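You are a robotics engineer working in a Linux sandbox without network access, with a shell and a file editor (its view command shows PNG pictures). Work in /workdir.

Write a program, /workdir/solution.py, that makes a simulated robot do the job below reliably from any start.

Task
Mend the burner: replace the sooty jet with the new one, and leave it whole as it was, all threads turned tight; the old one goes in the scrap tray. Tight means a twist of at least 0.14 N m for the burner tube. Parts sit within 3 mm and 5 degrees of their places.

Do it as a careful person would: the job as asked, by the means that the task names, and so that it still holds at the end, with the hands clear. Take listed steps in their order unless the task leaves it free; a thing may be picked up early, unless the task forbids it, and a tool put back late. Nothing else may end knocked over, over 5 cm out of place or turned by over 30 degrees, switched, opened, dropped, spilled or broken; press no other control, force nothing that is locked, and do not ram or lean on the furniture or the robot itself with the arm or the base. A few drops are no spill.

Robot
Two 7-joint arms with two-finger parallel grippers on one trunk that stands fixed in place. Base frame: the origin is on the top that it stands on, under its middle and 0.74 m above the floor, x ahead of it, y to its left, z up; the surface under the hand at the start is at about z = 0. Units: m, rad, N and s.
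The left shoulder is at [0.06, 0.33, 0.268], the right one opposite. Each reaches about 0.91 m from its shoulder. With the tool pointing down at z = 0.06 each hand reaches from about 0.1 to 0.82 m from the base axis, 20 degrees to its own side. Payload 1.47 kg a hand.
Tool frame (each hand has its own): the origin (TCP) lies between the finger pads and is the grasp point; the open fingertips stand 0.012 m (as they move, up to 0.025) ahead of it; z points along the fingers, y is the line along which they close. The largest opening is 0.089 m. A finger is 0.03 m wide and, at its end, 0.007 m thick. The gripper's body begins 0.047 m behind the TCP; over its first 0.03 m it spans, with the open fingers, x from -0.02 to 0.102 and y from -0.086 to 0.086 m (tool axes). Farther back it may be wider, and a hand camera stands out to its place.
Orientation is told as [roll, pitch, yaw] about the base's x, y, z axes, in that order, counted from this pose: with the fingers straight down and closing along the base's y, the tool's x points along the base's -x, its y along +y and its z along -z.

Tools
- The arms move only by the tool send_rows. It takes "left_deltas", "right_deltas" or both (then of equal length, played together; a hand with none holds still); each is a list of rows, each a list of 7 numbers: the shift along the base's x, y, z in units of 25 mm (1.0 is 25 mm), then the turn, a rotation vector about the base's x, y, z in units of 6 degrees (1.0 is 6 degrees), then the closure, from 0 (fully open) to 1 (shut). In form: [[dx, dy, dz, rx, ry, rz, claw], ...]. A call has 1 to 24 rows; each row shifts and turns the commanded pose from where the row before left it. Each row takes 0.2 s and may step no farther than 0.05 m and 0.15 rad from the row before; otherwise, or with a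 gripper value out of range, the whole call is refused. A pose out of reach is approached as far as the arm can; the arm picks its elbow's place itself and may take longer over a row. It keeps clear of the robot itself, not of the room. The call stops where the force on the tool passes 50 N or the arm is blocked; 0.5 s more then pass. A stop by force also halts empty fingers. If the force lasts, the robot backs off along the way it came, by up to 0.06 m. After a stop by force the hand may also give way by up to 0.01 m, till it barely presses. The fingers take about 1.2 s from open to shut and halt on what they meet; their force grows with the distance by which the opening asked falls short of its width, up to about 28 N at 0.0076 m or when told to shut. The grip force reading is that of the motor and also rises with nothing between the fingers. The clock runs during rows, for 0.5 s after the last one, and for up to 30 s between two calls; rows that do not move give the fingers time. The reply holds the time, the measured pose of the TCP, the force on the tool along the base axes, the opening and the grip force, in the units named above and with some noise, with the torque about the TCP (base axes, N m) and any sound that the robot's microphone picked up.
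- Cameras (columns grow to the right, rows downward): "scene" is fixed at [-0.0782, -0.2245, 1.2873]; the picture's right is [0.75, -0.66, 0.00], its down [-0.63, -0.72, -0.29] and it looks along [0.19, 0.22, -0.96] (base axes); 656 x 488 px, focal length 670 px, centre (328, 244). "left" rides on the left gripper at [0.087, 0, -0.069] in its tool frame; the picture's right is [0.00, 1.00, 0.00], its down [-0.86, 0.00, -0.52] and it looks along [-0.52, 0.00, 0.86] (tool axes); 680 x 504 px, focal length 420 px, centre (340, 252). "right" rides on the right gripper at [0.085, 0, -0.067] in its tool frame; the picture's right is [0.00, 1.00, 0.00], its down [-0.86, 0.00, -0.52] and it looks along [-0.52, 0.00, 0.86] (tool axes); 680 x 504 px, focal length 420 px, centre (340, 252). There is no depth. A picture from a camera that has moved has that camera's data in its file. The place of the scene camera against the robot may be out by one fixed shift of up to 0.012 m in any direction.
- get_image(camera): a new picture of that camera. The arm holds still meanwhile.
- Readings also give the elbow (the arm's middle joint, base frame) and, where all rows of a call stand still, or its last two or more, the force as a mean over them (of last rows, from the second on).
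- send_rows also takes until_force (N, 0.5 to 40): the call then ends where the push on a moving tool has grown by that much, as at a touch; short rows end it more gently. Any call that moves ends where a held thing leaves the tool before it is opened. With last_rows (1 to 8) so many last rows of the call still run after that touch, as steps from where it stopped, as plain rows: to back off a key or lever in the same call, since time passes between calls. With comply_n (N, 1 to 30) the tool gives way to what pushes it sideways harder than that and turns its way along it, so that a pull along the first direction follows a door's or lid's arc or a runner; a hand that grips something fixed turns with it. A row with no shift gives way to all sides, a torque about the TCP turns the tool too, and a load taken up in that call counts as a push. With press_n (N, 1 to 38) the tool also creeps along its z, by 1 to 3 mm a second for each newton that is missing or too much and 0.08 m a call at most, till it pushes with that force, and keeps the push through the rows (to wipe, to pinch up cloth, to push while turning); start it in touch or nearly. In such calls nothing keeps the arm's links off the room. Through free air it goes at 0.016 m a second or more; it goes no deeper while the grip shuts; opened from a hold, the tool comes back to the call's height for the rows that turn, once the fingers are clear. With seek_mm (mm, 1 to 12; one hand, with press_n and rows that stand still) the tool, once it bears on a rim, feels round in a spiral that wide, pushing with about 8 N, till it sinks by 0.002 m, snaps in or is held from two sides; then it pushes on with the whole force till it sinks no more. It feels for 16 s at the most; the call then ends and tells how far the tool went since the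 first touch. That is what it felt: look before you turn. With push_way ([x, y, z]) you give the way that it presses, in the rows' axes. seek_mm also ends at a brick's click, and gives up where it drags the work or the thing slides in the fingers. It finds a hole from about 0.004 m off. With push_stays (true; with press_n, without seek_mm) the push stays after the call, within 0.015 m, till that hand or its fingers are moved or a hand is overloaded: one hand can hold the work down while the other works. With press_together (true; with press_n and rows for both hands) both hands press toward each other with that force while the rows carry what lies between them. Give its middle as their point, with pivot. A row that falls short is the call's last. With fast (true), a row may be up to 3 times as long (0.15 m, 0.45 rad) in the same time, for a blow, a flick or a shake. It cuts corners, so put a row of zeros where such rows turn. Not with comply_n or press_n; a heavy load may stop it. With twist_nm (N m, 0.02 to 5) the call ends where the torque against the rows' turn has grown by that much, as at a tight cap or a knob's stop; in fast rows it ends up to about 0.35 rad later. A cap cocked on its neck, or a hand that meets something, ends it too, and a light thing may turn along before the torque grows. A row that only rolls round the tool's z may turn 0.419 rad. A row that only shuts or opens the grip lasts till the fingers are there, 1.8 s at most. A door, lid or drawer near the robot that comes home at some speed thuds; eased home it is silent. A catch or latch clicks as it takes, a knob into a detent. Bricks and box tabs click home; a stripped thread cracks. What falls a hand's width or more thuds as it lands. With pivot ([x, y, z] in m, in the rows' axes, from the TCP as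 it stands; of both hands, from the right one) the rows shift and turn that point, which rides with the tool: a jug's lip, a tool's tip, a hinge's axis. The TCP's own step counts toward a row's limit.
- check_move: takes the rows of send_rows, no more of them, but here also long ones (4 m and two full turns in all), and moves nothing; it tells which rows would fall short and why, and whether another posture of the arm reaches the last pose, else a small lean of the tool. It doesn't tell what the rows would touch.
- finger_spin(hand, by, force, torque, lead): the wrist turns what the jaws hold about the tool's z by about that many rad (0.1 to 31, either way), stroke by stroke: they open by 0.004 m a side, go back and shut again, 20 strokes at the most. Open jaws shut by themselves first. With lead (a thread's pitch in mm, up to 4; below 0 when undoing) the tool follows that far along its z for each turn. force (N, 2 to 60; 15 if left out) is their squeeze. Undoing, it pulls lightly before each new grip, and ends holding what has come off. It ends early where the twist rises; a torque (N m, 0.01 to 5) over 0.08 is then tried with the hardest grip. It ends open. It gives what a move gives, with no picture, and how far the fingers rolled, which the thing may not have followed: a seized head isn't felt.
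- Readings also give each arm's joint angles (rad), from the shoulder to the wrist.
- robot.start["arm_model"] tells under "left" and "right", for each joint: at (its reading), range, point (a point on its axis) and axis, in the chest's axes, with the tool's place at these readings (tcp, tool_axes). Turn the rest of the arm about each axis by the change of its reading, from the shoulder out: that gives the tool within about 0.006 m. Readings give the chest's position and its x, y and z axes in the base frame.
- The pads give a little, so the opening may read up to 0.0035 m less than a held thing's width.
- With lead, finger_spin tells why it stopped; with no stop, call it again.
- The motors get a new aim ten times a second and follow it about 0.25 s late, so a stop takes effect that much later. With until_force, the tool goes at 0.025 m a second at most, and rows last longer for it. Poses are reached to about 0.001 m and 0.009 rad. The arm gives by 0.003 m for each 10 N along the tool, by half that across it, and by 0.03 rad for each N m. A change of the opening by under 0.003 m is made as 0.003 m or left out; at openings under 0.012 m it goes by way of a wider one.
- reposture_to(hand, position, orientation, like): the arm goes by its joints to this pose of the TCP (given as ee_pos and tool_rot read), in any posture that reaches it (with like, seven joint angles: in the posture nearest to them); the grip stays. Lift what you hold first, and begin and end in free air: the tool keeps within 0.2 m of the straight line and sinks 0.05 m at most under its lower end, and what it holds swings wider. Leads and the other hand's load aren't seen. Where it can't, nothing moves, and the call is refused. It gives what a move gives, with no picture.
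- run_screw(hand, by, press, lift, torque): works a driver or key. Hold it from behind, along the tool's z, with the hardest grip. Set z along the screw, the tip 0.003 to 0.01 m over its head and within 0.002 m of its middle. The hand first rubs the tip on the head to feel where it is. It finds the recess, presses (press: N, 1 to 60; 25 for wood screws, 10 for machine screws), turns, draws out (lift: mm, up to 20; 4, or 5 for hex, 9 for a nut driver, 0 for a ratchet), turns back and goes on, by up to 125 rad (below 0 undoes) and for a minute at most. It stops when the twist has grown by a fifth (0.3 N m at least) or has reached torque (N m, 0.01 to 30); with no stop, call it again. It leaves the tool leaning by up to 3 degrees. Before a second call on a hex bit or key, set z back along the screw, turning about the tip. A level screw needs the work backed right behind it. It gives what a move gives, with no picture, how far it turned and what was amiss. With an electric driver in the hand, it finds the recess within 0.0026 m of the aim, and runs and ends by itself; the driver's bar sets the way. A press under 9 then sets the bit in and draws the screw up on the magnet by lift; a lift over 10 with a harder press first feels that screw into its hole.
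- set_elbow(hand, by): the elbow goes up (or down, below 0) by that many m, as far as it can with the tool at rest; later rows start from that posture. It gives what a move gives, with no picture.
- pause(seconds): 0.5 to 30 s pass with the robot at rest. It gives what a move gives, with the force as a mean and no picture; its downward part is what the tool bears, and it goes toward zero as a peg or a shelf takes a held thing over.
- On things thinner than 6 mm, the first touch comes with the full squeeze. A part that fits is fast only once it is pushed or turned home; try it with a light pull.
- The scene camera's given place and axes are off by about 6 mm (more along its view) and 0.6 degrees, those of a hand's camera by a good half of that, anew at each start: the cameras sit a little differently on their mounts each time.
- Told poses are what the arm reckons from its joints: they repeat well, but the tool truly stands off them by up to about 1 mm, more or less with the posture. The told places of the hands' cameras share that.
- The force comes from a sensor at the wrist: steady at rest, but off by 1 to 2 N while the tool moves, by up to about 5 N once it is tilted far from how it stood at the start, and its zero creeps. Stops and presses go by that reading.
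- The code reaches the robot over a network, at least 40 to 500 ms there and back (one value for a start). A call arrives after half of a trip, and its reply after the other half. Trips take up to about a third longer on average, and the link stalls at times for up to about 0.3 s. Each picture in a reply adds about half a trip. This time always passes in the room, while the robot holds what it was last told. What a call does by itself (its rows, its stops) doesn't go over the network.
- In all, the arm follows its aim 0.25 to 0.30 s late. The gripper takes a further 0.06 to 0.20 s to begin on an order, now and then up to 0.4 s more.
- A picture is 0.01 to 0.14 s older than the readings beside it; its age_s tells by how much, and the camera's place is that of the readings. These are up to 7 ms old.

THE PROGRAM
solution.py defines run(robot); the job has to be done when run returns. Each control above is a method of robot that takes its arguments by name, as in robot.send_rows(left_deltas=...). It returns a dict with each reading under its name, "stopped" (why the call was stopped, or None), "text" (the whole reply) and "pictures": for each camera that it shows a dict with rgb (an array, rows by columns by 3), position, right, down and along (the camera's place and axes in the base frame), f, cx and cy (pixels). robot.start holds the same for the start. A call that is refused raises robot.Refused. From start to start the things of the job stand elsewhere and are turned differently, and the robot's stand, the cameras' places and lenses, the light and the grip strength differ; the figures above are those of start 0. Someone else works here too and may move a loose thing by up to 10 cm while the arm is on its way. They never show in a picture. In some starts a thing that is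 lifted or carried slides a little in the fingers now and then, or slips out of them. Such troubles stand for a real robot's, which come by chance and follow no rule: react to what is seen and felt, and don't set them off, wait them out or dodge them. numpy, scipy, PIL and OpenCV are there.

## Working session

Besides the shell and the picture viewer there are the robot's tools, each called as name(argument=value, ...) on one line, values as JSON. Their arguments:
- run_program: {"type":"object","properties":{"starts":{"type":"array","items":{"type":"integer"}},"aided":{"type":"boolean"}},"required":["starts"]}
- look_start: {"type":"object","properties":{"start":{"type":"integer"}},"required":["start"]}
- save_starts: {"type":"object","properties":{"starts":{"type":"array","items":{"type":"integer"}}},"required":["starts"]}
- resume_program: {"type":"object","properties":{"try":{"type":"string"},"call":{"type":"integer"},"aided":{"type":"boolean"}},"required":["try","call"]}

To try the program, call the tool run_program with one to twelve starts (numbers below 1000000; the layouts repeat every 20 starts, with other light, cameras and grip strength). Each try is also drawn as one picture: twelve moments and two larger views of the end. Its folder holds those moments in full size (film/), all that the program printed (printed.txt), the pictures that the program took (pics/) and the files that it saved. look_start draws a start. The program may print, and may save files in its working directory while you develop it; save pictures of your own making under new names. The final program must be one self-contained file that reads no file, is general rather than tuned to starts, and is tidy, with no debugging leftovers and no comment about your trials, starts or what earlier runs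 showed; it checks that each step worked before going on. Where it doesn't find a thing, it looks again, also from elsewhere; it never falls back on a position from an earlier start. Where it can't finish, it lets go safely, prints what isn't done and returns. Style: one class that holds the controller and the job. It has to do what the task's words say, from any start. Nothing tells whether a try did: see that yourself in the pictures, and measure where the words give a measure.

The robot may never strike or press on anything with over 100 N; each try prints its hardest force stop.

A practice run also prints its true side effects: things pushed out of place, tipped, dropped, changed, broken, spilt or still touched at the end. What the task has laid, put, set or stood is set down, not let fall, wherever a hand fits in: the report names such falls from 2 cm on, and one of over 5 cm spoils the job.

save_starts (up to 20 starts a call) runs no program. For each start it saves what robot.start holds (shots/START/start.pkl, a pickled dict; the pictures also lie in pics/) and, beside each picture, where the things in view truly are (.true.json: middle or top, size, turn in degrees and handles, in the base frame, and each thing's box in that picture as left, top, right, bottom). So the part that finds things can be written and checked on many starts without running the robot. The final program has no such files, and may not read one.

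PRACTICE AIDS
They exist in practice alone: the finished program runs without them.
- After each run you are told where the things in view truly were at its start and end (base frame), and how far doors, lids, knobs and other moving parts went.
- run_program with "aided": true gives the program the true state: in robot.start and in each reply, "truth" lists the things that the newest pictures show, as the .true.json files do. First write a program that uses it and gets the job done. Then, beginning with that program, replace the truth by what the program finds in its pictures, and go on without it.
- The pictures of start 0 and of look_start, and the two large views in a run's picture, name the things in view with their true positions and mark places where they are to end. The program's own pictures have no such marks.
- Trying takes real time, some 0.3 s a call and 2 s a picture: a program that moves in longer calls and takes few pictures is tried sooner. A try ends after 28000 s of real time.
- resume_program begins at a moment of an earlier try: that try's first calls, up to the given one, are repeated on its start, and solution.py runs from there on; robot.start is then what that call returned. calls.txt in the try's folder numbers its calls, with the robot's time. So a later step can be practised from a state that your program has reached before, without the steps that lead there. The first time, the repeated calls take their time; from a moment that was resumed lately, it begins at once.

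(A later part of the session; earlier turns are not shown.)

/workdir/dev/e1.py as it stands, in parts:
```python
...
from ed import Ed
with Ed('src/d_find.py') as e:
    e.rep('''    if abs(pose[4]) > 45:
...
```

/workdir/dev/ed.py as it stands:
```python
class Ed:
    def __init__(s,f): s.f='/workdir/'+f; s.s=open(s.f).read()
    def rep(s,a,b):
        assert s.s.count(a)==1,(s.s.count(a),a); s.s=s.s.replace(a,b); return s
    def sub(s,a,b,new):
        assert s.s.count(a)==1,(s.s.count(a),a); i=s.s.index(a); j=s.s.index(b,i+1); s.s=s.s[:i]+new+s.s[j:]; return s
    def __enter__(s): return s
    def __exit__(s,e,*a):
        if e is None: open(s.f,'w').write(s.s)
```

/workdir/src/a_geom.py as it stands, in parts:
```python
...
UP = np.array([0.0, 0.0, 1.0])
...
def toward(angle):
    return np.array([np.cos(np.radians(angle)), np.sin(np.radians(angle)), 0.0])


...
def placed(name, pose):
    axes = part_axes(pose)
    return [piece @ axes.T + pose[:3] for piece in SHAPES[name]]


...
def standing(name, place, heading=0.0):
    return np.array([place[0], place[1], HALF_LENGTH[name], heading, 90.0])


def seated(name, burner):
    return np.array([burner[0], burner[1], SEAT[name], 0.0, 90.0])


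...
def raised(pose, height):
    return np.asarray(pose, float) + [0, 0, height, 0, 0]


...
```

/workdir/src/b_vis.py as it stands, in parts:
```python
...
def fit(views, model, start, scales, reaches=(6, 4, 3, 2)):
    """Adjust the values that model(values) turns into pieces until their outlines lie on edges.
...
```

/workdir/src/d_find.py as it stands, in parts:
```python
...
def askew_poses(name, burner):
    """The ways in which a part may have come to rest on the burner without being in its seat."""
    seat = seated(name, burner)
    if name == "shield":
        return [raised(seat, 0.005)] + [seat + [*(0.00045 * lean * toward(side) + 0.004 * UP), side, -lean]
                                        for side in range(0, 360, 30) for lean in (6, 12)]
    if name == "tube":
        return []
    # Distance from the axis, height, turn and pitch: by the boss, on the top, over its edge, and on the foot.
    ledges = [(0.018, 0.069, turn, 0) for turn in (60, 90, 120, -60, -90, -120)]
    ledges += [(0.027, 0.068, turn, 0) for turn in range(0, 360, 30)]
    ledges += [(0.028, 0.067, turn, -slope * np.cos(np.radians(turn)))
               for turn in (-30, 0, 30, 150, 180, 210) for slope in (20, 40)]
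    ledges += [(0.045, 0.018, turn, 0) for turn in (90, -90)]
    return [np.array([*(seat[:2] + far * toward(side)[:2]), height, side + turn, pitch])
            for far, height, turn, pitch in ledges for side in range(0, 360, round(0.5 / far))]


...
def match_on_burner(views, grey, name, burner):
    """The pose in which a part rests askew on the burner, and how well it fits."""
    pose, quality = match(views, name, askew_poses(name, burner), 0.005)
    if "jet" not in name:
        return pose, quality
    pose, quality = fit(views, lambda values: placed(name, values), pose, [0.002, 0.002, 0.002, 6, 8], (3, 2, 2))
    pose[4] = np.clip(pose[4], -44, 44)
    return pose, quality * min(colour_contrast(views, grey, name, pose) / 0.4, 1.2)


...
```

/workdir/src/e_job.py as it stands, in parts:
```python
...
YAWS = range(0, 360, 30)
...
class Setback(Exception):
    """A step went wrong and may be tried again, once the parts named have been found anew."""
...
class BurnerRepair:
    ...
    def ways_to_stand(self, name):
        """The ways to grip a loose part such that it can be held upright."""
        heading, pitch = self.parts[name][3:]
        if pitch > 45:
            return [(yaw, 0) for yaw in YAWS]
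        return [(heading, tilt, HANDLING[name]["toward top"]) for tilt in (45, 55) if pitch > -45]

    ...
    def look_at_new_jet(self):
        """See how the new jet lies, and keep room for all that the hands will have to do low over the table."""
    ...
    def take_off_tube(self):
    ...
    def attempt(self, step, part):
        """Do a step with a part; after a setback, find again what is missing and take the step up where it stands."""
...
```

```bash
cd /workdir && cat src/a_geom.py
```

```text
"""Mend the bench burner: take off wind shield and tube, swap the jet, and put it together again.

Lengths are in metres and angles in degrees. The pose of a part is [x, y, z, heading, pitch]: its
middle, and the direction from its foot to its top (pitch 90 stands, 0 lies, -90 is upside down).
The pose of a hand is [x, y, z, yaw, tilt]: with a positive tilt it leans toward its yaw and
carries its camera on top.
"""
import contextlib
import functools
import itertools

import cv2
import numpy as np
from scipy import ndimage
from scipy.optimize import least_squares
from scipy.spatial import cKDTree
from scipy.spatial.transform import Rotation

UP = np.array([0.0, 0.0, 1.0])
POINTING_DOWN = np.diag([-1.0, 1.0, -1.0])
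FULL_OPENING = 0.0888
CAMERA = np.array([0.086, 0.0, -0.069])
SHOULDERS = {"left": np.array([0.06, 0.33]), "right": np.array([0.06, -0.33])}
SHOULDER_HEIGHT, UPPER_ARM, FOREARM, WRIST_RADIUS = 0.268, 0.298, 0.351, 0.05


# ---------------------------------------------------------------------------------------------
# Geometry

def wrap(angle, period=360.0):
    return (angle + period / 2) % period - period / 2


def toward(angle):
    return np.array([np.cos(np.radians(angle)), np.sin(np.radians(angle)), 0.0])


def unit(vector):
    return vector / (np.linalg.norm(vector) + 1e-9)


def bearing(vector):
    return np.degrees(np.arctan2(vector[1], vector[0]))


def apart(a, b):
    """Distance between two places as seen from above."""
    return np.hypot(a[0] - b[0], a[1] - b[1])


def hand_axes(pose):
    return Rotation.from_euler("yz", [pose[4], pose[3]], degrees=True).as_matrix() @ POINTING_DOWN


def part_axes(pose):
    side = toward(pose[3] + 90)
    axis = toward(pose[3]) * np.cos(np.radians(pose[4])) + UP * np.sin(np.radians(pose[4]))
    return np.column_stack([side, np.cross(axis, side), axis])


def turned(*profile, sides=36):
    """Corners of a convex body with the given (radius, height) profile in millimetres."""
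    angles = np.linspace(0, 2 * np.pi, sides, endpoint=False)
    return np.vstack([np.column_stack([r * np.cos(angles), r * np.sin(angles), np.full(sides, z)])
                      for r, z in profile]) / 1000


def rounded_square(half, corner, height):
    centres = itertools.product((corner - half, half - corner), (corner - half, half - corner), [height])
    return np.vstack([turned((corner, 0), sides=16) + np.array(centre) / 1000 for centre in centres])


JET = [turned((2.9, -15), (3.9, -13.3), (3.9, -5)), turned((6.9, -5), (6.9, 8), sides=6), turned((5.3, 8), (1.8, 15))]

# Every part as convex pieces about its middle.
SHAPES = {
    "burner": [turned((49, -38), (51.7, -36.3), (51.7, -26.7)), turned((38.1, -20.5), (38.1, 16.7), (33, 20)),
               turned((25.2, 25), (25.2, 25.2)), turned((10.7, 27), (10.7, 38))],
    "shield": [turned((27, -51), (27, 47)), turned((26.2, 47)), turned((26.2, -51))],
    "tube": [turned((14.5, -40), (15.5, -38.9), (15.5, -20)), turned((12.2, -20), (12.2, 24)),
             turned((14.1, 24), (14.1, 40.7))],
    "old jet": JET,
    "new jet": JET,
    "tray": [np.vstack([rounded_square(39, 5, -9), rounded_square(40.8, 7.5, 9)]), rounded_square(40, 8.5, 9)],
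}
RADIUS = {name: max(np.hypot(*piece[:, :2].T).max() for piece in pieces) for name, pieces in SHAPES.items()}
HALF_LENGTH = {name: -np.vstack(pieces)[:, 2].min() for name, pieces in SHAPES.items()}

# Height of each part's middle over the table when it sits in the burner.
SEAT = {"shield": 0.109, "tube": 0.104, "old jet": 0.081, "new jet": 0.081}
PARTS_BENEATH = {"shield": 2, "tube": 1, "old jet": 0, "new jet": 0}
THREAD_TURN = 1080

# For each part: the opening that clears it, the widths it may read in the fingers, how far the
# fingertips reach down a standing part, and how far off its middle a slanted hand takes a lying one.
JET_HANDLING = {"opening": 0.028, "widths": (0.009, 0.0155), "depth": 0.016, "toward top": 0.004}
HANDLING = {
    "shield": {"opening": 0.080, "widths": (0.049, 0.058), "depth": 0.046, "toward top": 0.022},
    "tube": {"opening": 0.046, "widths": (0.020, 0.034), "depth": 0.026, "toward top": 0.026},
    "old jet": JET_HANDLING,
    "new jet": JET_HANDLING,
}
JET_EXCESS = 0.017  # by which a jet is longer than it is wide


def placed(name, pose):
    axes = part_axes(pose)
    return [piece @ axes.T + pose[:3] for piece in SHAPES[name]]


def lies(pose):
    return abs(wrap(pose[4], 180)) < 45


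def standing(name, place, heading=0.0):
    return np.array([place[0], place[1], HALF_LENGTH[name], heading, 90.0])


def seated(name, burner):
    return np.array([burner[0], burner[1], SEAT[name], 0.0, 90.0])


def box(x0, x1, y0, y1, z0, z1, spacing=np.inf):
    """Points that fill a box; only its corners if no spacing is given."""
    lines = [np.linspace(a, b, max(2, int(abs(b - a) / spacing) + 2)) for a, b in ((x0, x1), (y0, y1), (z0, z1))]
    return np.array(list(itertools.product(*lines)))


def fingertip_reach(opening):
    """How far the fingertips stand ahead of the TCP; they swing on links 55 mm long."""
    return np.sqrt(0.055 ** 2 - (opening / 2 - 0.0089) ** 2) - 0.030


def finger_pieces(opening, margin=0.0, spacing=np.inf):
    """The two fingers as boxes in the tool frame."""
    tip, inner, wide = fingertip_reach(opening), opening / 2 - margin, 0.015 + margin
    steps = ((0.007, tip - 0.015, tip + margin), (0.016, tip - 0.038, tip - 0.015), (0.040, -0.06, tip - 0.038))
    return [box(-wide, wide, side * inner, side * (opening / 2 + thick + margin), back, front, spacing)
            for side in (1, -1) for thick, back, front in steps]


@functools.lru_cache
def hand_points(opening):
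    """Points that fill fingers, gripper and camera, in the tool frame."""
    knuckle = 0.062 + 0.27 * opening
    return np.vstack(finger_pieces(opening, spacing=0.012) + [
        box(-0.02, 0.02, -knuckle, knuckle, -0.09, -0.047, 0.025),
        box(-0.04, 0.04, -0.06, 0.06, -0.19, -0.065, 0.03),
        box(0.04, 0.11, -0.045, 0.045, -0.10, -0.045, 0.025)])


def highest_elbow(hand, wrist):
    shoulder = np.append(SHOULDERS[hand], SHOULDER_HEIGHT)
    span, outward = np.linalg.norm(wrist - shoulder), unit(wrist - shoulder)
    share = np.clip((UPPER_ARM ** 2 - FOREARM ** 2 + span ** 2) / (2 * span), -UPPER_ARM, UPPER_ARM)
    return shoulder + share * outward + np.sqrt(UPPER_ARM ** 2 - share ** 2) * unit(UP - outward[2] * outward)


def wrist_middles(hand, pose):
    """Middles of the balls that cover the wrist, which stands off the tool's axis toward the raised elbow."""
    along = hand_axes(pose)[:, 2]
    wrist = flange = pose[:3] - 0.247 * along
    for _ in range(2):
        elbow = highest_elbow(hand, wrist)
        aside = 0.076 * unit(elbow - wrist - (elbow - wrist) @ along * along)
        wrist = flange + aside
    play = 0.45 * np.cross(along, aside)
    return np.array([flange + 0.03 * along, wrist, wrist + 0.08 * unit(elbow - wrist),
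                     flange + 0.9 * aside + play, flange + 0.9 * aside - play])


def tool_pose(model, joints):
    """The position and orientation of the tool at these joint angles, by the arm's model."""
    place, axes = np.array(model["tcp"]), np.array(model["tool_axes"]).T
    for at, point, axis, angle in reversed(list(zip(model["at"], model["point"], model["axis"], joints))):
        turn = Rotation.from_rotvec(np.array(axis) * (angle - at)).as_matrix()
        place, axes = point + turn @ (place - point), turn @ axes
    return place + SHOULDER_HEIGHT * UP, Rotation.from_matrix(axes @ POINTING_DOWN).as_euler("xyz")


def swing(model, start, goal):
    """Postures between two sets of joint angles, the elbow unbent so far that the tool stays high and near."""
    for lift in np.arange(0, 2, 0.2):
        postures = [start + share * (goal - start) - lift * np.sin(np.pi * share) * np.eye(7)[3]
                    for share in np.linspace(0, 1, 7)[1:-1]]
        places = np.array([tool_pose(model, joints)[0] for joints in postures])
        if places[:, 2].min() > 0.36 and places[:, 0].max() < 0.6:
            break
    return postures


def crowding(pose):
    """By how much wrist and camera come nearer to the robot's own columns than its arms allow."""
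    wrist, camera = pose[:3] + np.array([[0, 0, -0.247], CAMERA]) @ hand_axes(pose).T
    columns = [(np.zeros(2), 0.09, 0.08)] + [(shoulder, 0.175, 0.14) for shoulder in SHOULDERS.values()]
    return sum(max(for_wrist - apart(wrist, column), for_camera - apart(camera, column), 0)
               for column, for_wrist, for_camera in columns)


def stretch(hand, pose):
    """By how much the wrist is farther from its shoulder than the arm goes with precision."""
    return max(np.linalg.norm(wrist_middles(hand, pose)[1] - [*SHOULDERS[hand], SHOULDER_HEIGHT]) - 0.58, 0)


def in_the_open(pose):
    """The pose, moved toward the middle of the table until the hand can turn without meeting the robot."""
    for place in np.linspace(pose[:2], [0.28, 0.0], 21):
        if np.hypot(*place) > 0.15 and all(apart(place, shoulder) > 0.23 for shoulder in SHOULDERS.values()):
            break
    return np.array([*place, *pose[2:]])


def neutral_yaw(hand, place):
    """The yaw at which the wrist is in the middle of its range of roll."""
    return bearing(np.asarray(place)[:2] - SHOULDERS[hand]) + 180


def unwound(hand, pose):
    """The same pose, its yaw counted so that the wrist reaches it without passing its stop."""
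    neutral = neutral_yaw(hand, pose)
    return np.array([*pose[:3], neutral + wrap(pose[3] - neutral), pose[4]])


def raised(pose, height):
    return np.asarray(pose, float) + [0, 0, height, 0, 0]


def interpolate(corners, step, turn):
    """Poses from the first corner (left out) to the last, at most this step and turn apart."""
    path = []
    for a, b in itertools.pairwise(corners):
        count = int(np.ceil(max(np.linalg.norm((b - a)[:3]) / step, np.linalg.norm((b - a)[3:]) / turn)))
        path += [a + (b - a) * (k + 1) / count for k in range(count)]
    return path or [corners[-1]]


def grasp_pose(name, part, yaw, tilt, shift=0.0, aside=0.0):
    """Where the hand grips a standing part by its upper end, or a lying one, shifted toward its top.

    With aside (-1 to 1) one or the other of the open fingers passes close by the part.
    """
    axes, tip = hand_axes([0, 0, 0, yaw, tilt]), fingertip_reach(2 * RADIUS[name])
    along = part_axes(part)[:, 2]
    if lies(part):
        lowest = part[:3] + along * shift - UP * min(RADIUS[name] - 0.002, 0.016)
        place = lowest - axes @ [-0.015 * np.clip(tilt / 30, -1, 1), 0, tip]
    else:
        place = part[:3] + along * np.sign(part[4]) * (HALF_LENGTH[name] - HANDLING[name]["depth"]) - axes[:, 2] * tip
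    play = HANDLING[name]["opening"] / 2 - RADIUS[name] - 0.002
    return np.array([*(place + aside * play * axes[:, 1]), yaw, tilt])


def crosswise(name, part, yaw):
    """The angle, 0 or 90, by which a jet lies across a hand of this yaw."""
    return 90.0 * ("jet" in name and lies(part) and abs(wrap(part[3] - yaw, 180)) > 60)


def opening_for(name, part, yaw):
    return HANDLING[name]["opening"] + JET_EXCESS * crosswise(name, part, yaw) / 90


def grip_of(name, pose, part):
    """How a part sits in a hand.

    Its middle along the tool's x and z, its pitch with the hand upright, and its heading less the hand's yaw.
    """
    local, axis, across = (part[:3] - pose[:3]) @ hand_axes(pose), part_axes(part)[:, 2], crosswise(name, part, pose[3])
    pitch = np.degrees(np.arctan2(axis[2], axis @ toward(pose[3] + across)))
    return np.array([local[0], local[2], pitch + pose[4] * (not across), across])


def carried(pose, grip):
    """The pose of a part that a hand holds."""
    middle = pose[:3] + hand_axes(pose) @ [grip[0], 0, grip[1]]
    return np.array([*middle, pose[3] + grip[3], grip[2] - pose[4] * (not grip[3])])


def holding(grip, middle, yaw, tilt):
    """The pose of a hand that holds its part's middle at the given point."""
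    return np.array([*(middle[:3] - hand_axes([0, 0, 0, yaw, tilt]) @ [grip[0], 0, grip[1]]), yaw, tilt])


def aiming(point, distance, yaw, tilt):
    """The pose of a hand whose camera sees the point a little above the middle of its picture."""
    sight = np.array([-0.62, 0, 0.785])
    return np.array([*(point[:3] - hand_axes([0, 0, 0, yaw, tilt]) @ (CAMERA + distance * sight)), yaw, tilt])


def distance_to_part(points, name, pose):
    """How near the points come to a part, its pieces taken as cylinders; to the tray from outside or inside."""
    local = (points - pose[:3]) @ part_axes(pose)
    if name == "tray":
        outside, over = np.abs(local[:, :2]).max(1) - 0.0395, local[:, 2] - HALF_LENGTH[name]
        return max(np.maximum(side * outside - 0.0015, over).min() for side in (1, -1))
    radial, least = np.hypot(local[:, 0], local[:, 1]), np.inf
    for piece in SHAPES[name]:
        beside = radial - np.hypot(piece[:, 0], piece[:, 1]).max()
        beyond = np.maximum(local[:, 2] - piece[:, 2].max(), piece[:, 2].min() - local[:, 2])
        least = min(least, np.where((beside > 0) & (beyond > 0), np.hypot(beside, beyond),
                                    np.maximum(beside, beyond)).min())
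    return least
```

```bash
cd /workdir && sed -n 140,200p runs/084_start293/calls.txt | cut -c1-200; cat dev/x281.py; ls runs/084_start293/pics | grep png | sort -n | head -50 | tr '\n' ' '
```

```text
140 184.9 s send_rows
141 186.4 s send_rows
142 188.1 s send_rows
143 189.6 s send_rows
144 190.8 s send_rows
145 192.1 s send_rows
146 192.2 s get_image
147 193.0 s send_rows
148 194.4 s send_rows
149 195.9 s send_rows
150 197.3 s send_rows
151 198.9 s send_rows
152 200.0 s send_rows
153 201.5 s send_rows
154 201.5 s get_image
155 202.4 s send_rows
156 203.1 s send_rows
157 204.5 s send_rows
158 206.1 s send_rows
159 207.5 s send_rows
160 209.0 s send_rows
161 210.2 s send_rows
162 211.6 s send_rows
163 211.6 s get_image
164 212.4 s send_rows
165 213.8 s send_rows
166 215.3 s send_rows
167 216.9 s send_rows
168 218.5 s send_rows
169 219.7 s send_rows
170 220.7 s pause
171 222.1 s send_rows
172 223.1 s pause
173 224.0 s check_move
174 226.0 s send_rows
175 226.3 s check_move
176 227.4 s send_rows
177 229.3 s send_rows
178 229.4 s get_image
179 229.8 s check_move
180 233.0 s send_rows
181 233.1 s get_image
182 235.7 s send_rows
183 236.8 s set_elbow
184 236.9 s get_image
185 238.5 s send_rows
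186 238.6 s get_image
187 240.4 s send_rows
188 240.4 s get_image
189 242.7 s send_rows
190 243.9 s set_elbow
191 243.9 s get_image
192 245.7 s send_rows
193 245.8 s get_image
194 247.8 s send_rows
195 247.9 s get_image
196 249.7 s send_rows
197 249.8 s get_image
198 251.8 s send_rows
199 253.0 s set_elbow
200 253.1 s get_image

import glob, json, re
from PIL import Image
def run(robot):
    tap = Tap(robot); s = tap.job = Dev(tap)
    pic = robot.get_image(camera='right')['pictures']['right']; pose, axes = s.measured('right')
    C = np.array([pic['right'], pic['down'], pic['along']]); rel = C @ axes; off = (np.array(pic['position']) - pose[:3]) @ axes
    fs = sorted(glob.glob('/workdir/runs/075_start281/pics/*_right.png'), key=lambda f: int(re.findall(r'(\d+)_right', f)[0]))[1:13]
    def load(f):
        p = json.load(open(f[:-3] + 'json')); p['rgb'] = np.array(Image.open(f).convert('RGB'))
        A = np.array([p['right'], p['down'], p['along']]).T @ rel; at = np.array(p['position']) - A @ off
        return blocked(make_view(p, np.zeros(6), (at, A)), [q @ A.T + at for q in finger_pieces(0.0888, 0.002)])
    V = [{**load(f), 'load': []} for f in fs]
    s.look_over_table = lambda: V[:8]; s.look_at = lambda *a: V[8:10]; s.move = s.park = lambda *a, **k: None
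    s.survey()
    for k in ('look_over_table', 'look_at', 'move', 'park'): del s.__dict__[k]
    s.fitted = []; s.grip = np.array([0, 0, 90., 0]); s.opening['right'] = 0.0
    s.parts.update({'shield': standing('shield', [0.231, 0.013]), 'tube': standing('tube', [0.182, 0.07]), 'old jet': seated('old jet', s.parts['burner']), 'new jet': np.array([0.343, -0.051, 0.006, 143, 0])})
    s.kept_free = np.zeros((1, 3)); first = [1]
    def step():
        if first: first.pop(); raise Setback('dropped', 'old jet')
        s.scrap_old_jet()
    try: print(s.attempt(step, 'old jet'))
    except Exception: print(traceback.format_exc()[-900:])
    open('log.txt', 'w').write('\n'.join(tap.log) + '\n')
    pickle.dump(dict(pics=tap.pics, heights=s.heights, grey=s.grey, parts=s.parts, kept=s.kept_free), open('data.pkl', 'wb'))
TRIES = 3
000_left.png 000_right.png 000_scene.png 006_right.png 008_right.png 011_right.png 013_right.png 015_right.png 018_right.png 020_right.png 022_right.png 030_right.png 035_right.png 041_right.png 047_right.png 052_right.png 064_right.png 069_right.png 081_right.png 091_right.png 100_right.png 109_right.png 119_right.png 128_right.png 137_right.png 146_right.png 155_right.png 164_right.png 173_right.png 182_right.png 192_right.png 208_right.png 211_right.png 215_right.png 217_right.png 219_right.png 222_right.png 224_right.png 226_right.png 229_right.png 232_right.png 237_right.png 241_right.png 245_right.png 250_right.png 252_right.png 254_right.png 256_right.png 258_right.png 260_right.png 
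```

```bash
cd /workdir && python -c "
from PIL import Image
ims=[Image.open(f'runs/084_start293/pics/{n}_right.png') for n in (208,211,241,245)]
W=Image.new('RGB',(1360,1008))
for i,m in enumerate(ims): W.paste(m,(680*(i%2),504*(i//2)))
W.save('/tmp/v.png')
"; cat src/b_vis.py
```

```text
# ---------------------------------------------------------------------------------------------
# Pictures

def make_view(picture, mount, tool):
    """A camera picture, the place and axes of the tool that carried the camera, and the picture's edges."""
    view = {"told place": np.array(picture["position"], float),
            "told axes": np.array([picture["right"], picture["down"], picture["along"]], float),
            "f": picture["f"], "centre": np.array([picture["cx"], picture["cy"]], float), "tool": tool}
    correct_view(view, mount)
    return with_edges(view, picture["rgb"])


def with_edges(view, rgb):
    rgb = cv2.GaussianBlur(np.asarray(rgb, np.float32), (0, 0), 1.0)
    light = cv2.blur(rgb.mean(2), (41, 41))[..., None] + 15
    slope = [cv2.Sobel(rgb, cv2.CV_32F, dx, 1 - dx, scale=1 / 8) / light for dx in (1, 0)]
    return {**view, "rgb": rgb, "slope": slope, "open": np.ones(rgb.shape[:2], np.uint8)}


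def blocked(view, pieces):
    """The view without the pixels that these convex pieces cover."""
    mask = view["open"].copy()
    for piece in pieces:
        if ((piece - view["place"]) @ view["axes"][2]).min() > 0.01:
            cv2.fillConvexPoly(mask, cv2.convexHull(project(view, piece).astype(np.int32)), 0)
    return {**view, "open": mask}


def correct_view(view, mount):
    """Apply the camera's mounting error: a shift (mm) and a turn (mrad) in its own axes."""
    view["place"] = view["told place"] + mount[:3] @ view["told axes"] / 1000
    view["axes"] = Rotation.from_rotvec(mount[3:] / 1000).as_matrix().T @ view["told axes"]


def project(view, points):
    local = (points - view["place"]) @ view["axes"].T
    return view["centre"] + view["f"] * local[..., :2] / np.maximum(local[..., 2:], 0.01)


def lookup(image, pixels):
    """Values of an image at a 2-d array of pixels; zero outside it."""
    return cv2.remap(image, pixels.astype(np.float32), None, cv2.INTER_LINEAR)


def outline(view, pieces, spacing=4.0):
    """Stations along the visible outlines of the pieces, and their normals in the picture.

    A station is given by two of the pieces' corners and the share of the first; see station_points.
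    """
    firsts = np.cumsum([0] + [len(piece) for piece in pieces])
    stations, normals, nearer = [], [], []
    for index in np.argsort([np.linalg.norm(piece.mean(0) - view["place"]) for piece in pieces]):
        pixels = project(view, pieces[index])
        hull = cv2.convexHull(pixels.astype(np.float32), returnPoints=False)[:, 0]
        following = np.roll(hull, -1)
        sides = pixels[following] - pixels[hull]
        lengths = np.linalg.norm(sides, axis=1) + 1e-9
        outward = sides[:, ::-1] * [1, -1] / lengths[:, None]
        ends = np.cumsum(lengths)
        run = np.linspace(0, ends[-1], int(np.clip(ends[-1] / spacing, 16, 150)), endpoint=False)
        side = np.searchsorted(ends, run, side="right")
        share = (ends[side] - run) / lengths[side]
        at = pixels[following[side]] - share[:, None] * sides[side]
        seen = lookup(view["open"], at[None])[0] > 0
        for other_normals, other_offsets in nearer:
            seen &= (at @ other_normals.T - other_offsets).max(1) > 1.0
        nearer.append((outward, (outward * pixels[hull]).sum(1)))
        stations.append(np.column_stack([hull[side] + firsts[index], following[side] + firsts[index], share])[seen])
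        normals.append(outward[side][seen])
    return np.vstack(stations), np.vstack(normals)


def station_points(stations, pieces):
    corners, share = np.vstack(pieces), stations[:, 2:]
    return corners[stations[:, 0].astype(int)] * share + corners[stations[:, 1].astype(int)] * (1 - share)


def edge_strength(view, pixels, normals):
    """How strongly the picture changes across, rather than along, the outline (points x trials)."""
    gx, gy = (lookup(slope, pixels) for slope in view["slope"])
    nx, ny = normals[:, None, :1], normals[:, None, 1:]
    across, along = gx * nx + gy * ny, gy * nx - gx * ny
    return np.sqrt((across ** 2).mean(2)) - 0.8 * np.sqrt((along ** 2).mean(2))


def nearest_edges(view, points, normals, reach):
    """For each outline point the offset (px) to the likeliest edge along its normal, and a weight."""
    steps = np.arange(-reach - 1, reach + 1.5, 1.0)
    pixels = project(view, points)[:, None] + steps[:, None] * normals[:, None]
    strength = edge_strength(view, pixels, normals)
    before, here, after = strength[:, :-2], strength[:, 1:-1], strength[:, 2:]
    merit = np.where((here >= before) & (here > after), np.clip((here - 0.008) / 0.03, 0, 1), 0)
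    rows = np.arange(len(points))
    best = (merit * np.abs(here) ** 0.25 * np.exp(-(steps[1:-1] / reach) ** 2)).argmax(1)
    bend = (before - 2 * here + after)[rows, best]
    fine = np.clip(0.5 * (before - after)[rows, best] / np.minimum(bend, -1e-6), -0.5, 0.5)
    return steps[1:-1][best] + fine, merit[rows, best]


def fit(views, model, start, scales, reaches=(6, 4, 3, 2)):
    """Adjust the values that model(values) turns into pieces until their outlines lie on edges.

    scales: how far each value may plausibly be off. Returns the values and the share of the
    outline that found an edge.
    """
    start, scales = np.array(start, float), np.array(scales, float)
    spread = np.diag(scales)[scales > 0]
    steps, quality = np.zeros(len(spread)), 0.0
    for reach in reaches:
        pieces = model(start + steps @ spread)
        targets, matched = [], []
        for view in views:
            stations, normals = outline(view, pieces)
            if len(stations) >= 8:
                points = station_points(stations, pieces)
                offsets, weights = nearest_edges(view, points, normals, reach)
                goals = (project(view, points) * normals).sum(1) + offsets
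                targets.append((view, stations, normals, goals, weights))
                matched.append(weights * np.exp(-(offsets / 1.5) ** 2))
        if not targets:
            return start, 0.0
        quality = np.concatenate(matched).sum() / (sum(map(len, matched)) + 8)

        def misfit(trial):
            moved = model(start + trial @ spread)
            gaps = np.concatenate([weights * ((project(view, station_points(stations, moved)) * normals).sum(1) - goals)
                                   for view, stations, normals, goals, weights in targets])
            return np.concatenate([gaps / np.sqrt(np.hypot(1, 3 * gaps / reach)), trial])

        steps = least_squares(misfit, steps, max_nfev=5).x
    return start + steps @ spread, quality


def level_shifts(span, step):
    line = np.arange(-span, span + step / 2, step)
    return np.array([[x, y, 0] for x in line for y in line])


def best_shift(views, pieces, shifts):
    """The shift at which the outline of the pieces meets most edges, and their share."""
    total, count = np.zeros(len(shifts)), 10.0
    for view in views:
        stations, normals = outline(view, pieces, spacing=6.0)
        if len(stations):
            points = station_points(stations, pieces)
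            strength = edge_strength(view, project(view, points[:, None] + shifts), normals)
            total += np.clip(strength / 0.03, 0, 1).sum(0)
            count += len(points)
    return shifts[total.argmax()], total.max() / count
```

View /tmp/v.png

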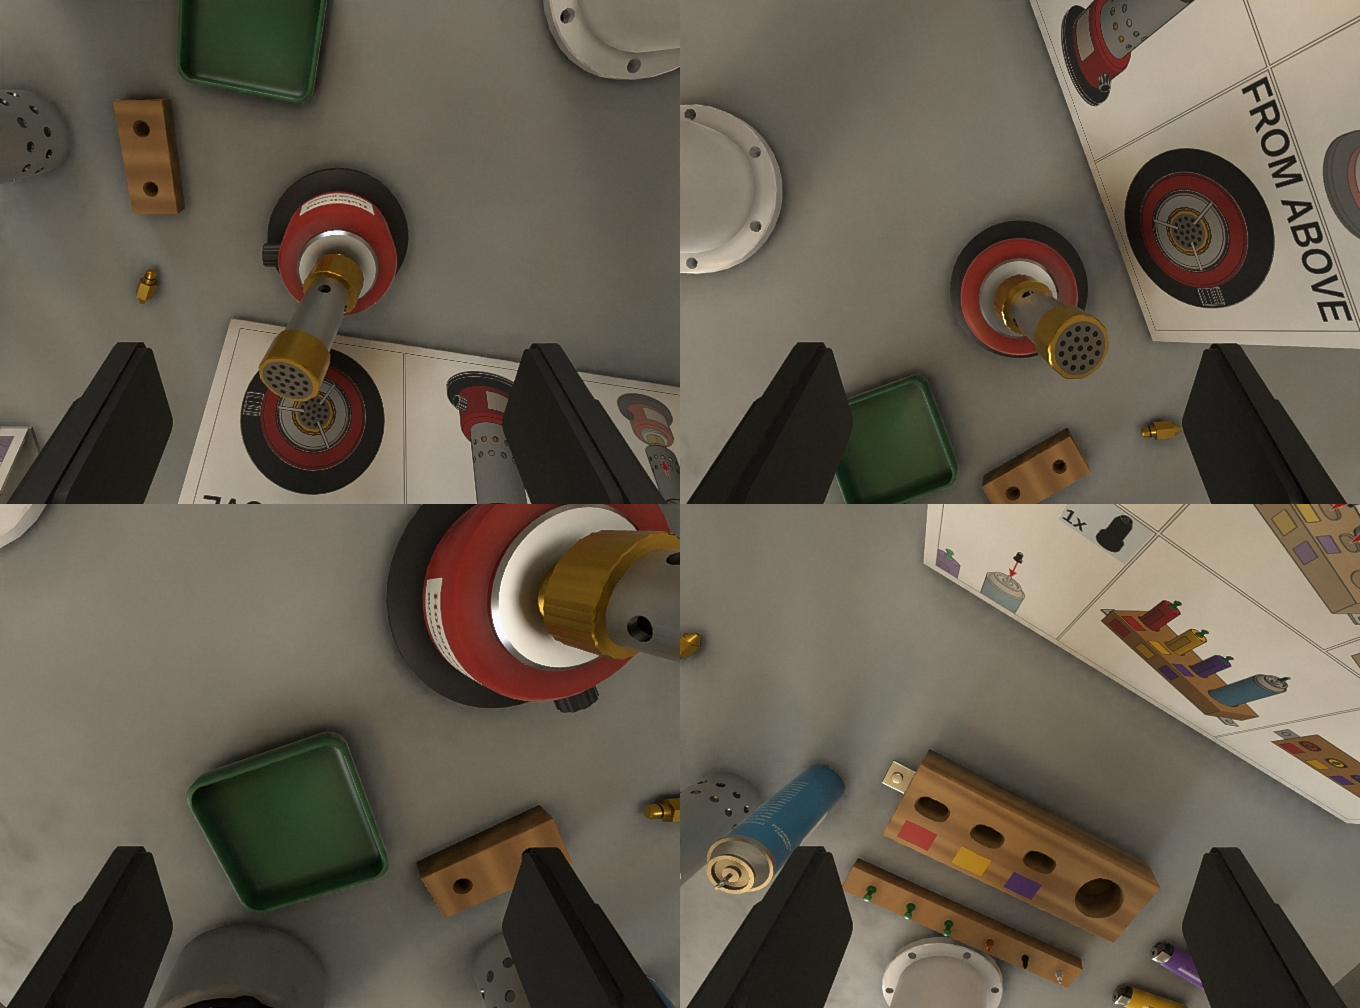

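```bash
cd /workdir && cat dev/b.sh dev/final.sh dev/hook.py 2>/dev/null | head -170; ls dev; cp solution.py dev/final_2.py
```

```text
#!/bin/bash
# build solution.py with the development hook; extra lines from $1
cd /workdir; cat src/[a-e]_*.py dev/hook.py > solution.py; echo "$1" >> solution.py; python -c "import ast;ast.parse(open('solution.py').read())"
#!/bin/bash
# build the final solution.py
cd /workdir; cat src/[a-e]_*.py | grep -v 'self\.note(' > solution.py; python -c "import ast;ast.parse(open('solution.py').read())"; wc -l solution.py; awk 'length>120{print FILENAME":"FNR": "length}' solution.py


# ---- development hook
import pickle, time, traceback
np.set_printoptions(suppress=True, precision=1, linewidth=200)
TN = {"shield": "wind shield", "tube": "burner tube", "old jet": "sooty jet", "new jet": "new jet", "burner": "bench burner", "tray": "scrap tray"}
class Tap:
    def __init__(s, r): s.r = r; s.start = r.start; s.Refused = r.Refused; s.truth = {}; s.log = []; s.pics = []; s.t = 0; s.n = 0; s.job = None
    def __getattr__(s, n):
        def f(**k):
            o = getattr(s.r, n)(**k); s.t = o.get('time_s', s.t); s.n += 1
            for t in o.get('truth', []):
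                if 'centre' in t: s.truth[t['name']] = t
            if n == 'get_image':
                c = dict(o['pictures']['right']); c['rgb'] = cv2.imencode('.png', c['rgb'])[1]; j = s.job
                s.pics.append(dict(cam=c, truth=o.get('truth', []), pos=j.measured('right')[0][:3], rot=j.measured('right')[1], opening=j.state['right_opening'], mount=j.mount.copy(), held=j.held, grip=j.grip, fitted=list(j.fitted), parts=dict(j.parts), t=s.t))
                s.say(f'pic {len(s.pics)-1}')
            elif n == 'check_move':
                if 'every row' not in o['text']: s.say('check: ' + o['text'][:150])
            else:
                h = 'left' if 'left_deltas' in k or k.get('hand') == 'left' else 'right'; x = [l for l in o['text'].split('\n') if not l.startswith(('left_', 'right_', 'time_s', 'chest', 'right joints', 'left joints'))]
                s.say(f"{h[0]} n{len(k.get(h+'_deltas',[]))} {({a:b for a,b in k.items() if 'deltas' not in a and a!='push_way'}) or ''} p={np.array(o[h+'_ee_pos'])*1000} r={np.degrees(o[h+'_tool_rot'])} F={o[h+'_wrist_force']} Tz={o[h+'_ft_torque'][2]} op={o[h+'_opening']*1000:.1f} q={np.round(np.degrees(o[h+'_joint angles'])).astype(int)} el={o[h+'_elbow'][2]*1000:.0f} " + ' | '.join(x)[:160])
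            return o
        return f
    def say(s, x): s.log.append(f'{s.t:6.1f} {x}')
class Dev(BurnerRepair):
    def err(s, name, pose):
        t = s.robot.truth.get(TN.get(name))
        if t is None or pose is None: return ''
        return f"err {(pose[:3]-t['centre'])*1000} y{t['yaw']:.0f} t{t['tilt']}"
    def note(s, what, name=None, pose=None, q=0, views=None, before=None):
        K = [1e3,1e3,1e3,1,1]
        if what == 'torques': s.robot.say(f'# torques {name}'); return
        if what == 'ends': s.robot.say(f'# ends {name} ' + ' '.join(f'{p*K} {e:.2f};' for p, e in zip(pose, q))); return
        if what == 'peaks': s.robot.say(f'# peaks {name} ' + ' '.join(f'{np.round(p[:2]*1000)} {e:.2f};' for p, e in pose)); return
        if what == 'likely': s.robot.say(f'# likely {name} ' + ' '.join(f'{np.round(p*K)} {e:.2f};' for p, e in pose)); return
        s.robot.say(f"# {what} {name} {None if pose is None else pose*K} q={q:.2f} {s.err(name,pose)}" + ('' if before is None else f' BEFORE {s.err(name,before)}'))
    def attempt(s, step, part):
        global RESUME
        if RESUME:
            if step.__name__ != RESUME[1]: return True
            d = pickle.load(open(f'/workdir/runs/{RESUME[0]}/state_{RESUME[1]}.pkl', 'rb')); s.robot.n = d.pop('n'); s.__dict__.update(d); RESUME = None
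            if d['room'] is not None: s.room = d['room'].astype(float)
        s.robot.say(f'## {step.__name__} call {s.robot.n}')
        d = {k: v for k, v in s.__dict__.items() if k != 'robot'}; d['state'] = {k: v for k, v in s.state.items() if k != 'pictures'}
        if s.room is not None: d['room'] = s.room.astype(np.float16)
        pickle.dump({**d, 'n': s.robot.n}, open(f'state_{step.__name__}.pkl', 'wb'))
        if step.__name__ == STOP: raise KeyboardInterrupt
        def wrapped():
            try: return step()
            except Setback as e: s.robot.say(f'#! {e}'); raise
        return super().attempt(wrapped, part)
    def travel(s, hand, goal):
        s.loose = CHAOS and s.held and s.holder == hand and s.held not in s.fitted and s.drops.count(s.held) < DROPS and RNG.random() < CHAOS
        try: return super().travel(hand, goal)
        finally: s.loose = False
    loose, drops = False, []
    def clear_away(s, name):
        if CHAOS and not s.held and lies(s.parts[name]): s.take_to_stand(name)
        super().clear_away(name)
    def send(s, hand, rows, **o):
        if s.loose and len(rows) > 3:
            k = RNG.integers(1, len(rows)); s.loose = False; s.drops = s.drops + [s.held]; s.robot.say(f'#! CHAOS drops {s.held}'); print('chaos', s.held)
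            w = 1 - min(s.state[hand + '_opening'] + 0.012, FULL_OPENING) / FULL_OPENING
            rows = rows[:k] + [r[:6] + [w] for r in rows[k:k + 3]] + [[0] * 6 + [w]] * max(0, k + 3 - len(rows))
            s.robot.send_rows(**{hand + '_deltas': rows[:24]}, **o); s.sync(hand); rows, o = [s.row(hand)], {}
            ran = super().send(hand, rows); s.sync(hand); return False
        return super().send(hand, rows, **o)
    def find(s, name, *a):
        try: return super().find(name, *a)
        except Setback as e: s.robot.say(f'#! {e}'); raise
STOP = RESUME = None; CHAOS = 0; DROPS = 1; RNG = np.random.default_rng()
def run(robot):
    tap = Tap(robot); job = tap.job = Dev(tap)
    try: job.run()
    except KeyboardInterrupt: pass
    except Exception: print(traceback.format_exc()[-900:])
    print('t', tap.t)
    open('log.txt', 'w').write('\n'.join(tap.log) + '\n')
    pickle.dump(dict(pics=tap.pics, heights=job.heights, grey=job.grey, parts=job.parts, kept=job.kept_free), open('data.pkl', 'wb'))
F030.pkl
M030.pkl
X030.pkl
a.png
b.sh
d1.py
dry.py
ds.py
e1.py
e10.py
e11.py
e12.py
e13.py
e14.py
e15.py
e2.py
e3.py
e4.py
e5.py
e6.py
e7.py
e8.py
e9.py
ed.py
el.py
fall.py
final.sh
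final_1.py
gd.py
hook.py
ins.py
kin.py
l.sh
leaf.png
lib.py
m.py
mc.py
mc.txt
mk.sh
moved.py
n.sh
off.py
ov.py
pre.py
q.py
rv.py
s2.py
sheet.py
sheet0.png
sheet1.png
sheet2.png
sheet3.png
sheet4.png
sing.py
states.pkl
summ.py
t1.py
t10.py
t11.py
t12.py
t13.py
t14.py
t15.py
t16.py
t2.py
t281.py
t3.py
t4.py
t5.py
t6.py
t7.py
t8.py
t9.py
vis.py
vt.py
wig.py
x.py
x275.py
x281.py
xb.sh
xdrop.py
```

```bash
cd /workdir && cat > /tmp/p.py <<'EOF'
import sys; sys.path.insert(0,'dev')
from ed import Ed
with Ed('src/d_find.py') as e:
    e.rep('''    if name == "tube":
        return []
''','''    if name == "tube":
        return [seat + [*(0.00065 * lean * toward(side) + 0.006 * UP), side, -lean]
                for side in range(0, 360, 20) for lean in (8, 16, 24, 32)]
''')
    e.rep('''    if "jet" not in name:
        return pose, quality
    pose, quality = fit(views, lambda values: placed(name, values), pose, [0.002, 0.002, 0.002, 6, 8], (3, 2, 2))
    pose[4]''','''    if name == "shield":
        return pose, quality
    pose, quality = fit(views, lambda values: placed(name, values), pose, [0.002, 0.002, 0.002, 6, 8], (3, 2, 2))
    if name == "tube":
        return pose, quality
    pose[4]''')
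with Ed('src/e_job.py') as e:
    e.rep('''        if pitch > 45:
            return [(yaw, 0) for yaw in YAWS]
        return [(heading, tilt''','''        if pitch > 77:
            return [(yaw, 0) for yaw in YAWS]
        if pitch > 45:
            return [(heading, 90 - pitch), (heading + 180, pitch - 90)]
        return [(heading, tilt''')
EOF
python /tmp/p.py; cat dev/t281.py; sed -n 1,60p dev/lib.py
```

```text
import sys,pickle,glob,time
exec(''.join(open(f).read() for f in sorted(glob.glob('/workdir/src/[a-e]_*.py'))))
np.set_printoptions(suppress=True, precision=1, linewidth=200)
def load(p):
    c=dict(p['cam']); c['rgb']=cv2.imdecode(c['rgb'],1)
    v=make_view(c,p['mount'],(p['pos'],p['rot']))
    return blocked(v,[q@p['rot'].T+p['pos'] for q in finger_pieces(p['opening'],0.002)])
def crop(v,name,pose,r=60):
    im=np.ascontiguousarray(np.clip(v['rgb'],0,255).astype(np.uint8)[...,::-1]); c=project(v,pose[:3]).astype(int); k=3
    im=cv2.copyMakeBorder(im,r,r,r,r,0)[c[1]:c[1]+2*r,c[0]:c[0]+2*r]; im=cv2.resize(np.clip(im*1.6,0,255).astype(np.uint8),None,fx=k,fy=k)
    pcs=placed(name,pose); st,_=outline(v,pcs,2)
    for x in (project(v,station_points(st,pcs))-c+r+.5)*k: cv2.circle(im,tuple(x.astype(int)),1,(0,255,0),-1)
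    return im
if __name__=='__main__':
    d=pickle.load(open('runs/082_start281/data.pkl','rb')); out=[]
    for a in ((0,1),(3,4),(35,36),(38,39),(76,77)):
        V=[load(d['pics'][i]) for i in a]; t=time.time()
        b,q=match_burner(V,d['parts']['burner'],'old jet',0.01)
        pose,q=match_on_burner(V,d['grey'],'old jet',b); print(a,pose*[1e3,1e3,1e3,1,1],round(q,2),round(colour_contrast(V,d['grey'],'old jet',pose),2),round(time.time()-t,1))
        out.append(np.vstack([crop(v,'old jet',pose,40) for v in V]))
    cv2.imwrite('pics/x.png',np.hstack(out))
import numpy as np, cv2, json
from scipy.spatial.transform import Rotation as Rot
np.set_printoptions(suppress=True,precision=4,linewidth=200)
DOWN = np.diag([-1.0, 1.0, -1.0]); Z=np.array([0,0,1.])
def ori(yaw=0., pitch=0., roll=0.):
    return Rot.from_euler('xyz', [roll, pitch, yaw], degrees=True).as_matrix() @ DOWN
class X:
    def __init__(s, robot):
        s.r = robot; s.last = robot.start
        if 'right_ee_pos' not in s.last: s.last=robot.pause(seconds=0.5)
        s.claw = {h: (1-s.last[h+'_opening']/0.0888 if s.last[h+'_grip_force']<5 else 1.0) for h in ('left','right')}
        s.cp={}; s.cR={}; s.quiet=False
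        for h in s.claw: s.sync(h); s.claw[h]=float(np.clip(s.claw[h],0,1))
    def sync(s,h): s.cp[h]=s.pos(h); s.cR[h]=s.rot(h)
    def pos(s,h): return np.array(s.last[h+'_ee_pos'])
    def rot(s,h): return Rot.from_euler('xyz', s.last[h+'_tool_rot']).as_matrix() @ DOWN
    def show(s,tag,h):
        l=s.last
        extra=[x for x in l['text'].split('\n') if not x.startswith(('left_','right_','time_s','chest','right joints','left joints'))]
        if not s.quiet or extra:
            print(f"[{tag}] t={l['time_s']} {h[0]} p={np.array(l[h+'_ee_pos'])*1000} r={np.degrees(l[h+'_tool_rot']).round(1)} F={l[h+'_wrist_force']} T={l[h+'_ft_torque']} op={l[h+'_opening']*1000:.1f} gf={l[h+'_grip_force']}", ' | '.join(extra)[:200])
    def call(s,name,h,**k):
        s.last=getattr(s.r,name)(**k); s.show(name,h)
        if name!='pause': s.sync(h)
        return s.last
    def rows(s,h,rows,**k):
        for i in range(0,len(rows),24):
            part=[list(map(float,r)) for r in rows[i:i+24]]
            s.last=s.r.send_rows(**{h+'_deltas':part},**k)
            s.show('rows',h)
            for r in part:
                s.cp[h]=s.cp[h]+np.array(r[:3])*0.025; s.cR[h]=Rot.from_rotvec(np.radians(r[3:6])*6).as_matrix()@s.cR[h]
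            if s.last['stopped'] or 'press_n' in k or 'comply_n' in k or 'pivot' in k: s.sync(h)
            if s.last['stopped']: break
        return s.last
    def plan(s,h,p=None,R=None,step=0.03,astep=0.12,n=None):
        p0,R0=s.cp[h],s.cR[h]
        d=np.zeros(3) if p is None else np.array(p)-p0
        w=np.zeros(3) if R is None else Rot.from_matrix(R@R0.T).as_rotvec()
        n=n or int(max(1,np.ceil(np.linalg.norm(d)/step),np.ceil(np.linalg.norm(w)/astep)))
        return [[*(d/n/0.025),*(np.degrees(w)/n/6),s.claw[h]]]*n
    def move(s,h,p=None,R=None,step=0.03,astep=0.12,n=None,**k):
        return s.rows(h,s.plan(h,p,R,step,astep,n),**k)
    def by(s,h,d,**k): return s.move(h,s.cp[h]+np.array(d),**k)
    def turn(s,h,deg,dz=0.,rate=20,**k):
        n=int(np.ceil(abs(deg)/rate)); ax=-s.cR[h][:,2]
        return s.rows(h,[[*(ax*dz/n/0.025),*(ax*deg/n/6),s.claw[h]]]*n,**k)
    def grip(s,h,opening):
        s.claw[h]=float(np.clip(1-opening/0.0888,0,1))
        return s.rows(h,[[0,0,0,0,0,0,s.claw[h]]])
    def pic(s,c):
        s.shot=s.r.get_image(camera=c)
        if 'truth' in s.shot: s.last['truth']=s.shot['truth']
        return s.shot['pictures'][c]
    def tell(s,*names):
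        print('    TRUE',' ; '.join(f"{n} {t['centre']} yaw {t['yaw']} tilt {t['tilt']}" if t else n+' ?' for n in names for t in [s.truth(n)]))
    def truth(s,name=None):
        for x in s.last.get('truth',[]):
            if x['name']==name and 'centre' in x: return x
def frame(az,elev,cam_up):
```

```bash
cd /workdir && sed -e 's#075_start281#084_start293#' dev/x281.py | python -c "
import sys
t=sys.stdin.read()
a=t.index('    s.fitted = []'); b=t.index(\"    open('log.txt'\")
t=t[:a]+'''    s.fitted = ['old jet']; s.grip = np.array([0, 0.02, 90., 0]); s.opening['right'] = 0.0; s.screwed_on = -40
    s.parts.update({'shield': standing('shield', [0.25, -0.05]), 'tube': raised(seated('tube', s.parts['burner']), 0.04), 'new jet': np.array([0.274, -0.005, 0.006, 81, 0])})
    s.recognise = lambda *a: True; s.look_at_new_jet(); del s.recognise
    first = [1]
    def step():
        if first: first.pop(); raise Setback('dropped', 'tube')
        s.take_off_tube()
    try: print(s.attempt(step, 'tube'))
    except Exception: print(traceback.format_exc()[-900:])
'''+t[b:]
print(t)" > dev/x293.py; dev/b.sh "$(cat dev/x293.py)"
```

```text
(no output)
```

resume_program(try="084_start293", call=174, aided=true)

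```text
start 293: the program ran to its end; ended at 288 s after 39 calls; force stops 0; side effects: none; picture: runs/085_start293/film.png
truly, at the start (base frame, m): wind shield middle [0.235, 0.145, 0.109], turned -90.0 degrees; new jet middle [0.274, -0.005, 0.006], turned 81.0 degrees; burner tube middle [0.235, 0.145, 0.104], turned -90.0 degrees; scrap tray top [0.091, 0.091, 0.004], turned 80.0 degrees; burner leaflet middle [0.433, 0.249, 0.133], turned -100.0 degrees; small gas can middle [0.215, -0.135, 0.07], turned -90.0 degrees; bench burner middle [0.235, 0.145, 0.038], turned -90.0 degrees; refill leaflet middle [0.514, -0.345, 0.133], turned -90.0 degrees
truly, at the end (base frame, m): wind shield middle [0.159, -0.07, 0.051], turned -115.0 degrees; new jet middle [0.274, -0.005, 0.006], turned 81.0 degrees; burner tube middle [0.381, -0.06, 0.04], turned -58.0 degrees; sooty jet middle [0.236, 0.141, 0.081], turned -89.0 degrees; scrap tray top [0.091, 0.091, 0.004], turned 80.0 degrees; small gas can middle [0.215, -0.135, 0.07], turned -90.0 degrees; bench burner middle [0.235, 0.142, 0.038], turned -90.0 degrees; burner leaflet middle [0.433, 0.249, 0.133], turned -100.0 degrees; refill leaflet middle [0.514, -0.345, 0.133], turned -90.0 degrees; scrap tray middle [0.091, 0.091, 0.009], turned 80.0 degrees
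Setback: dropped.
True
```

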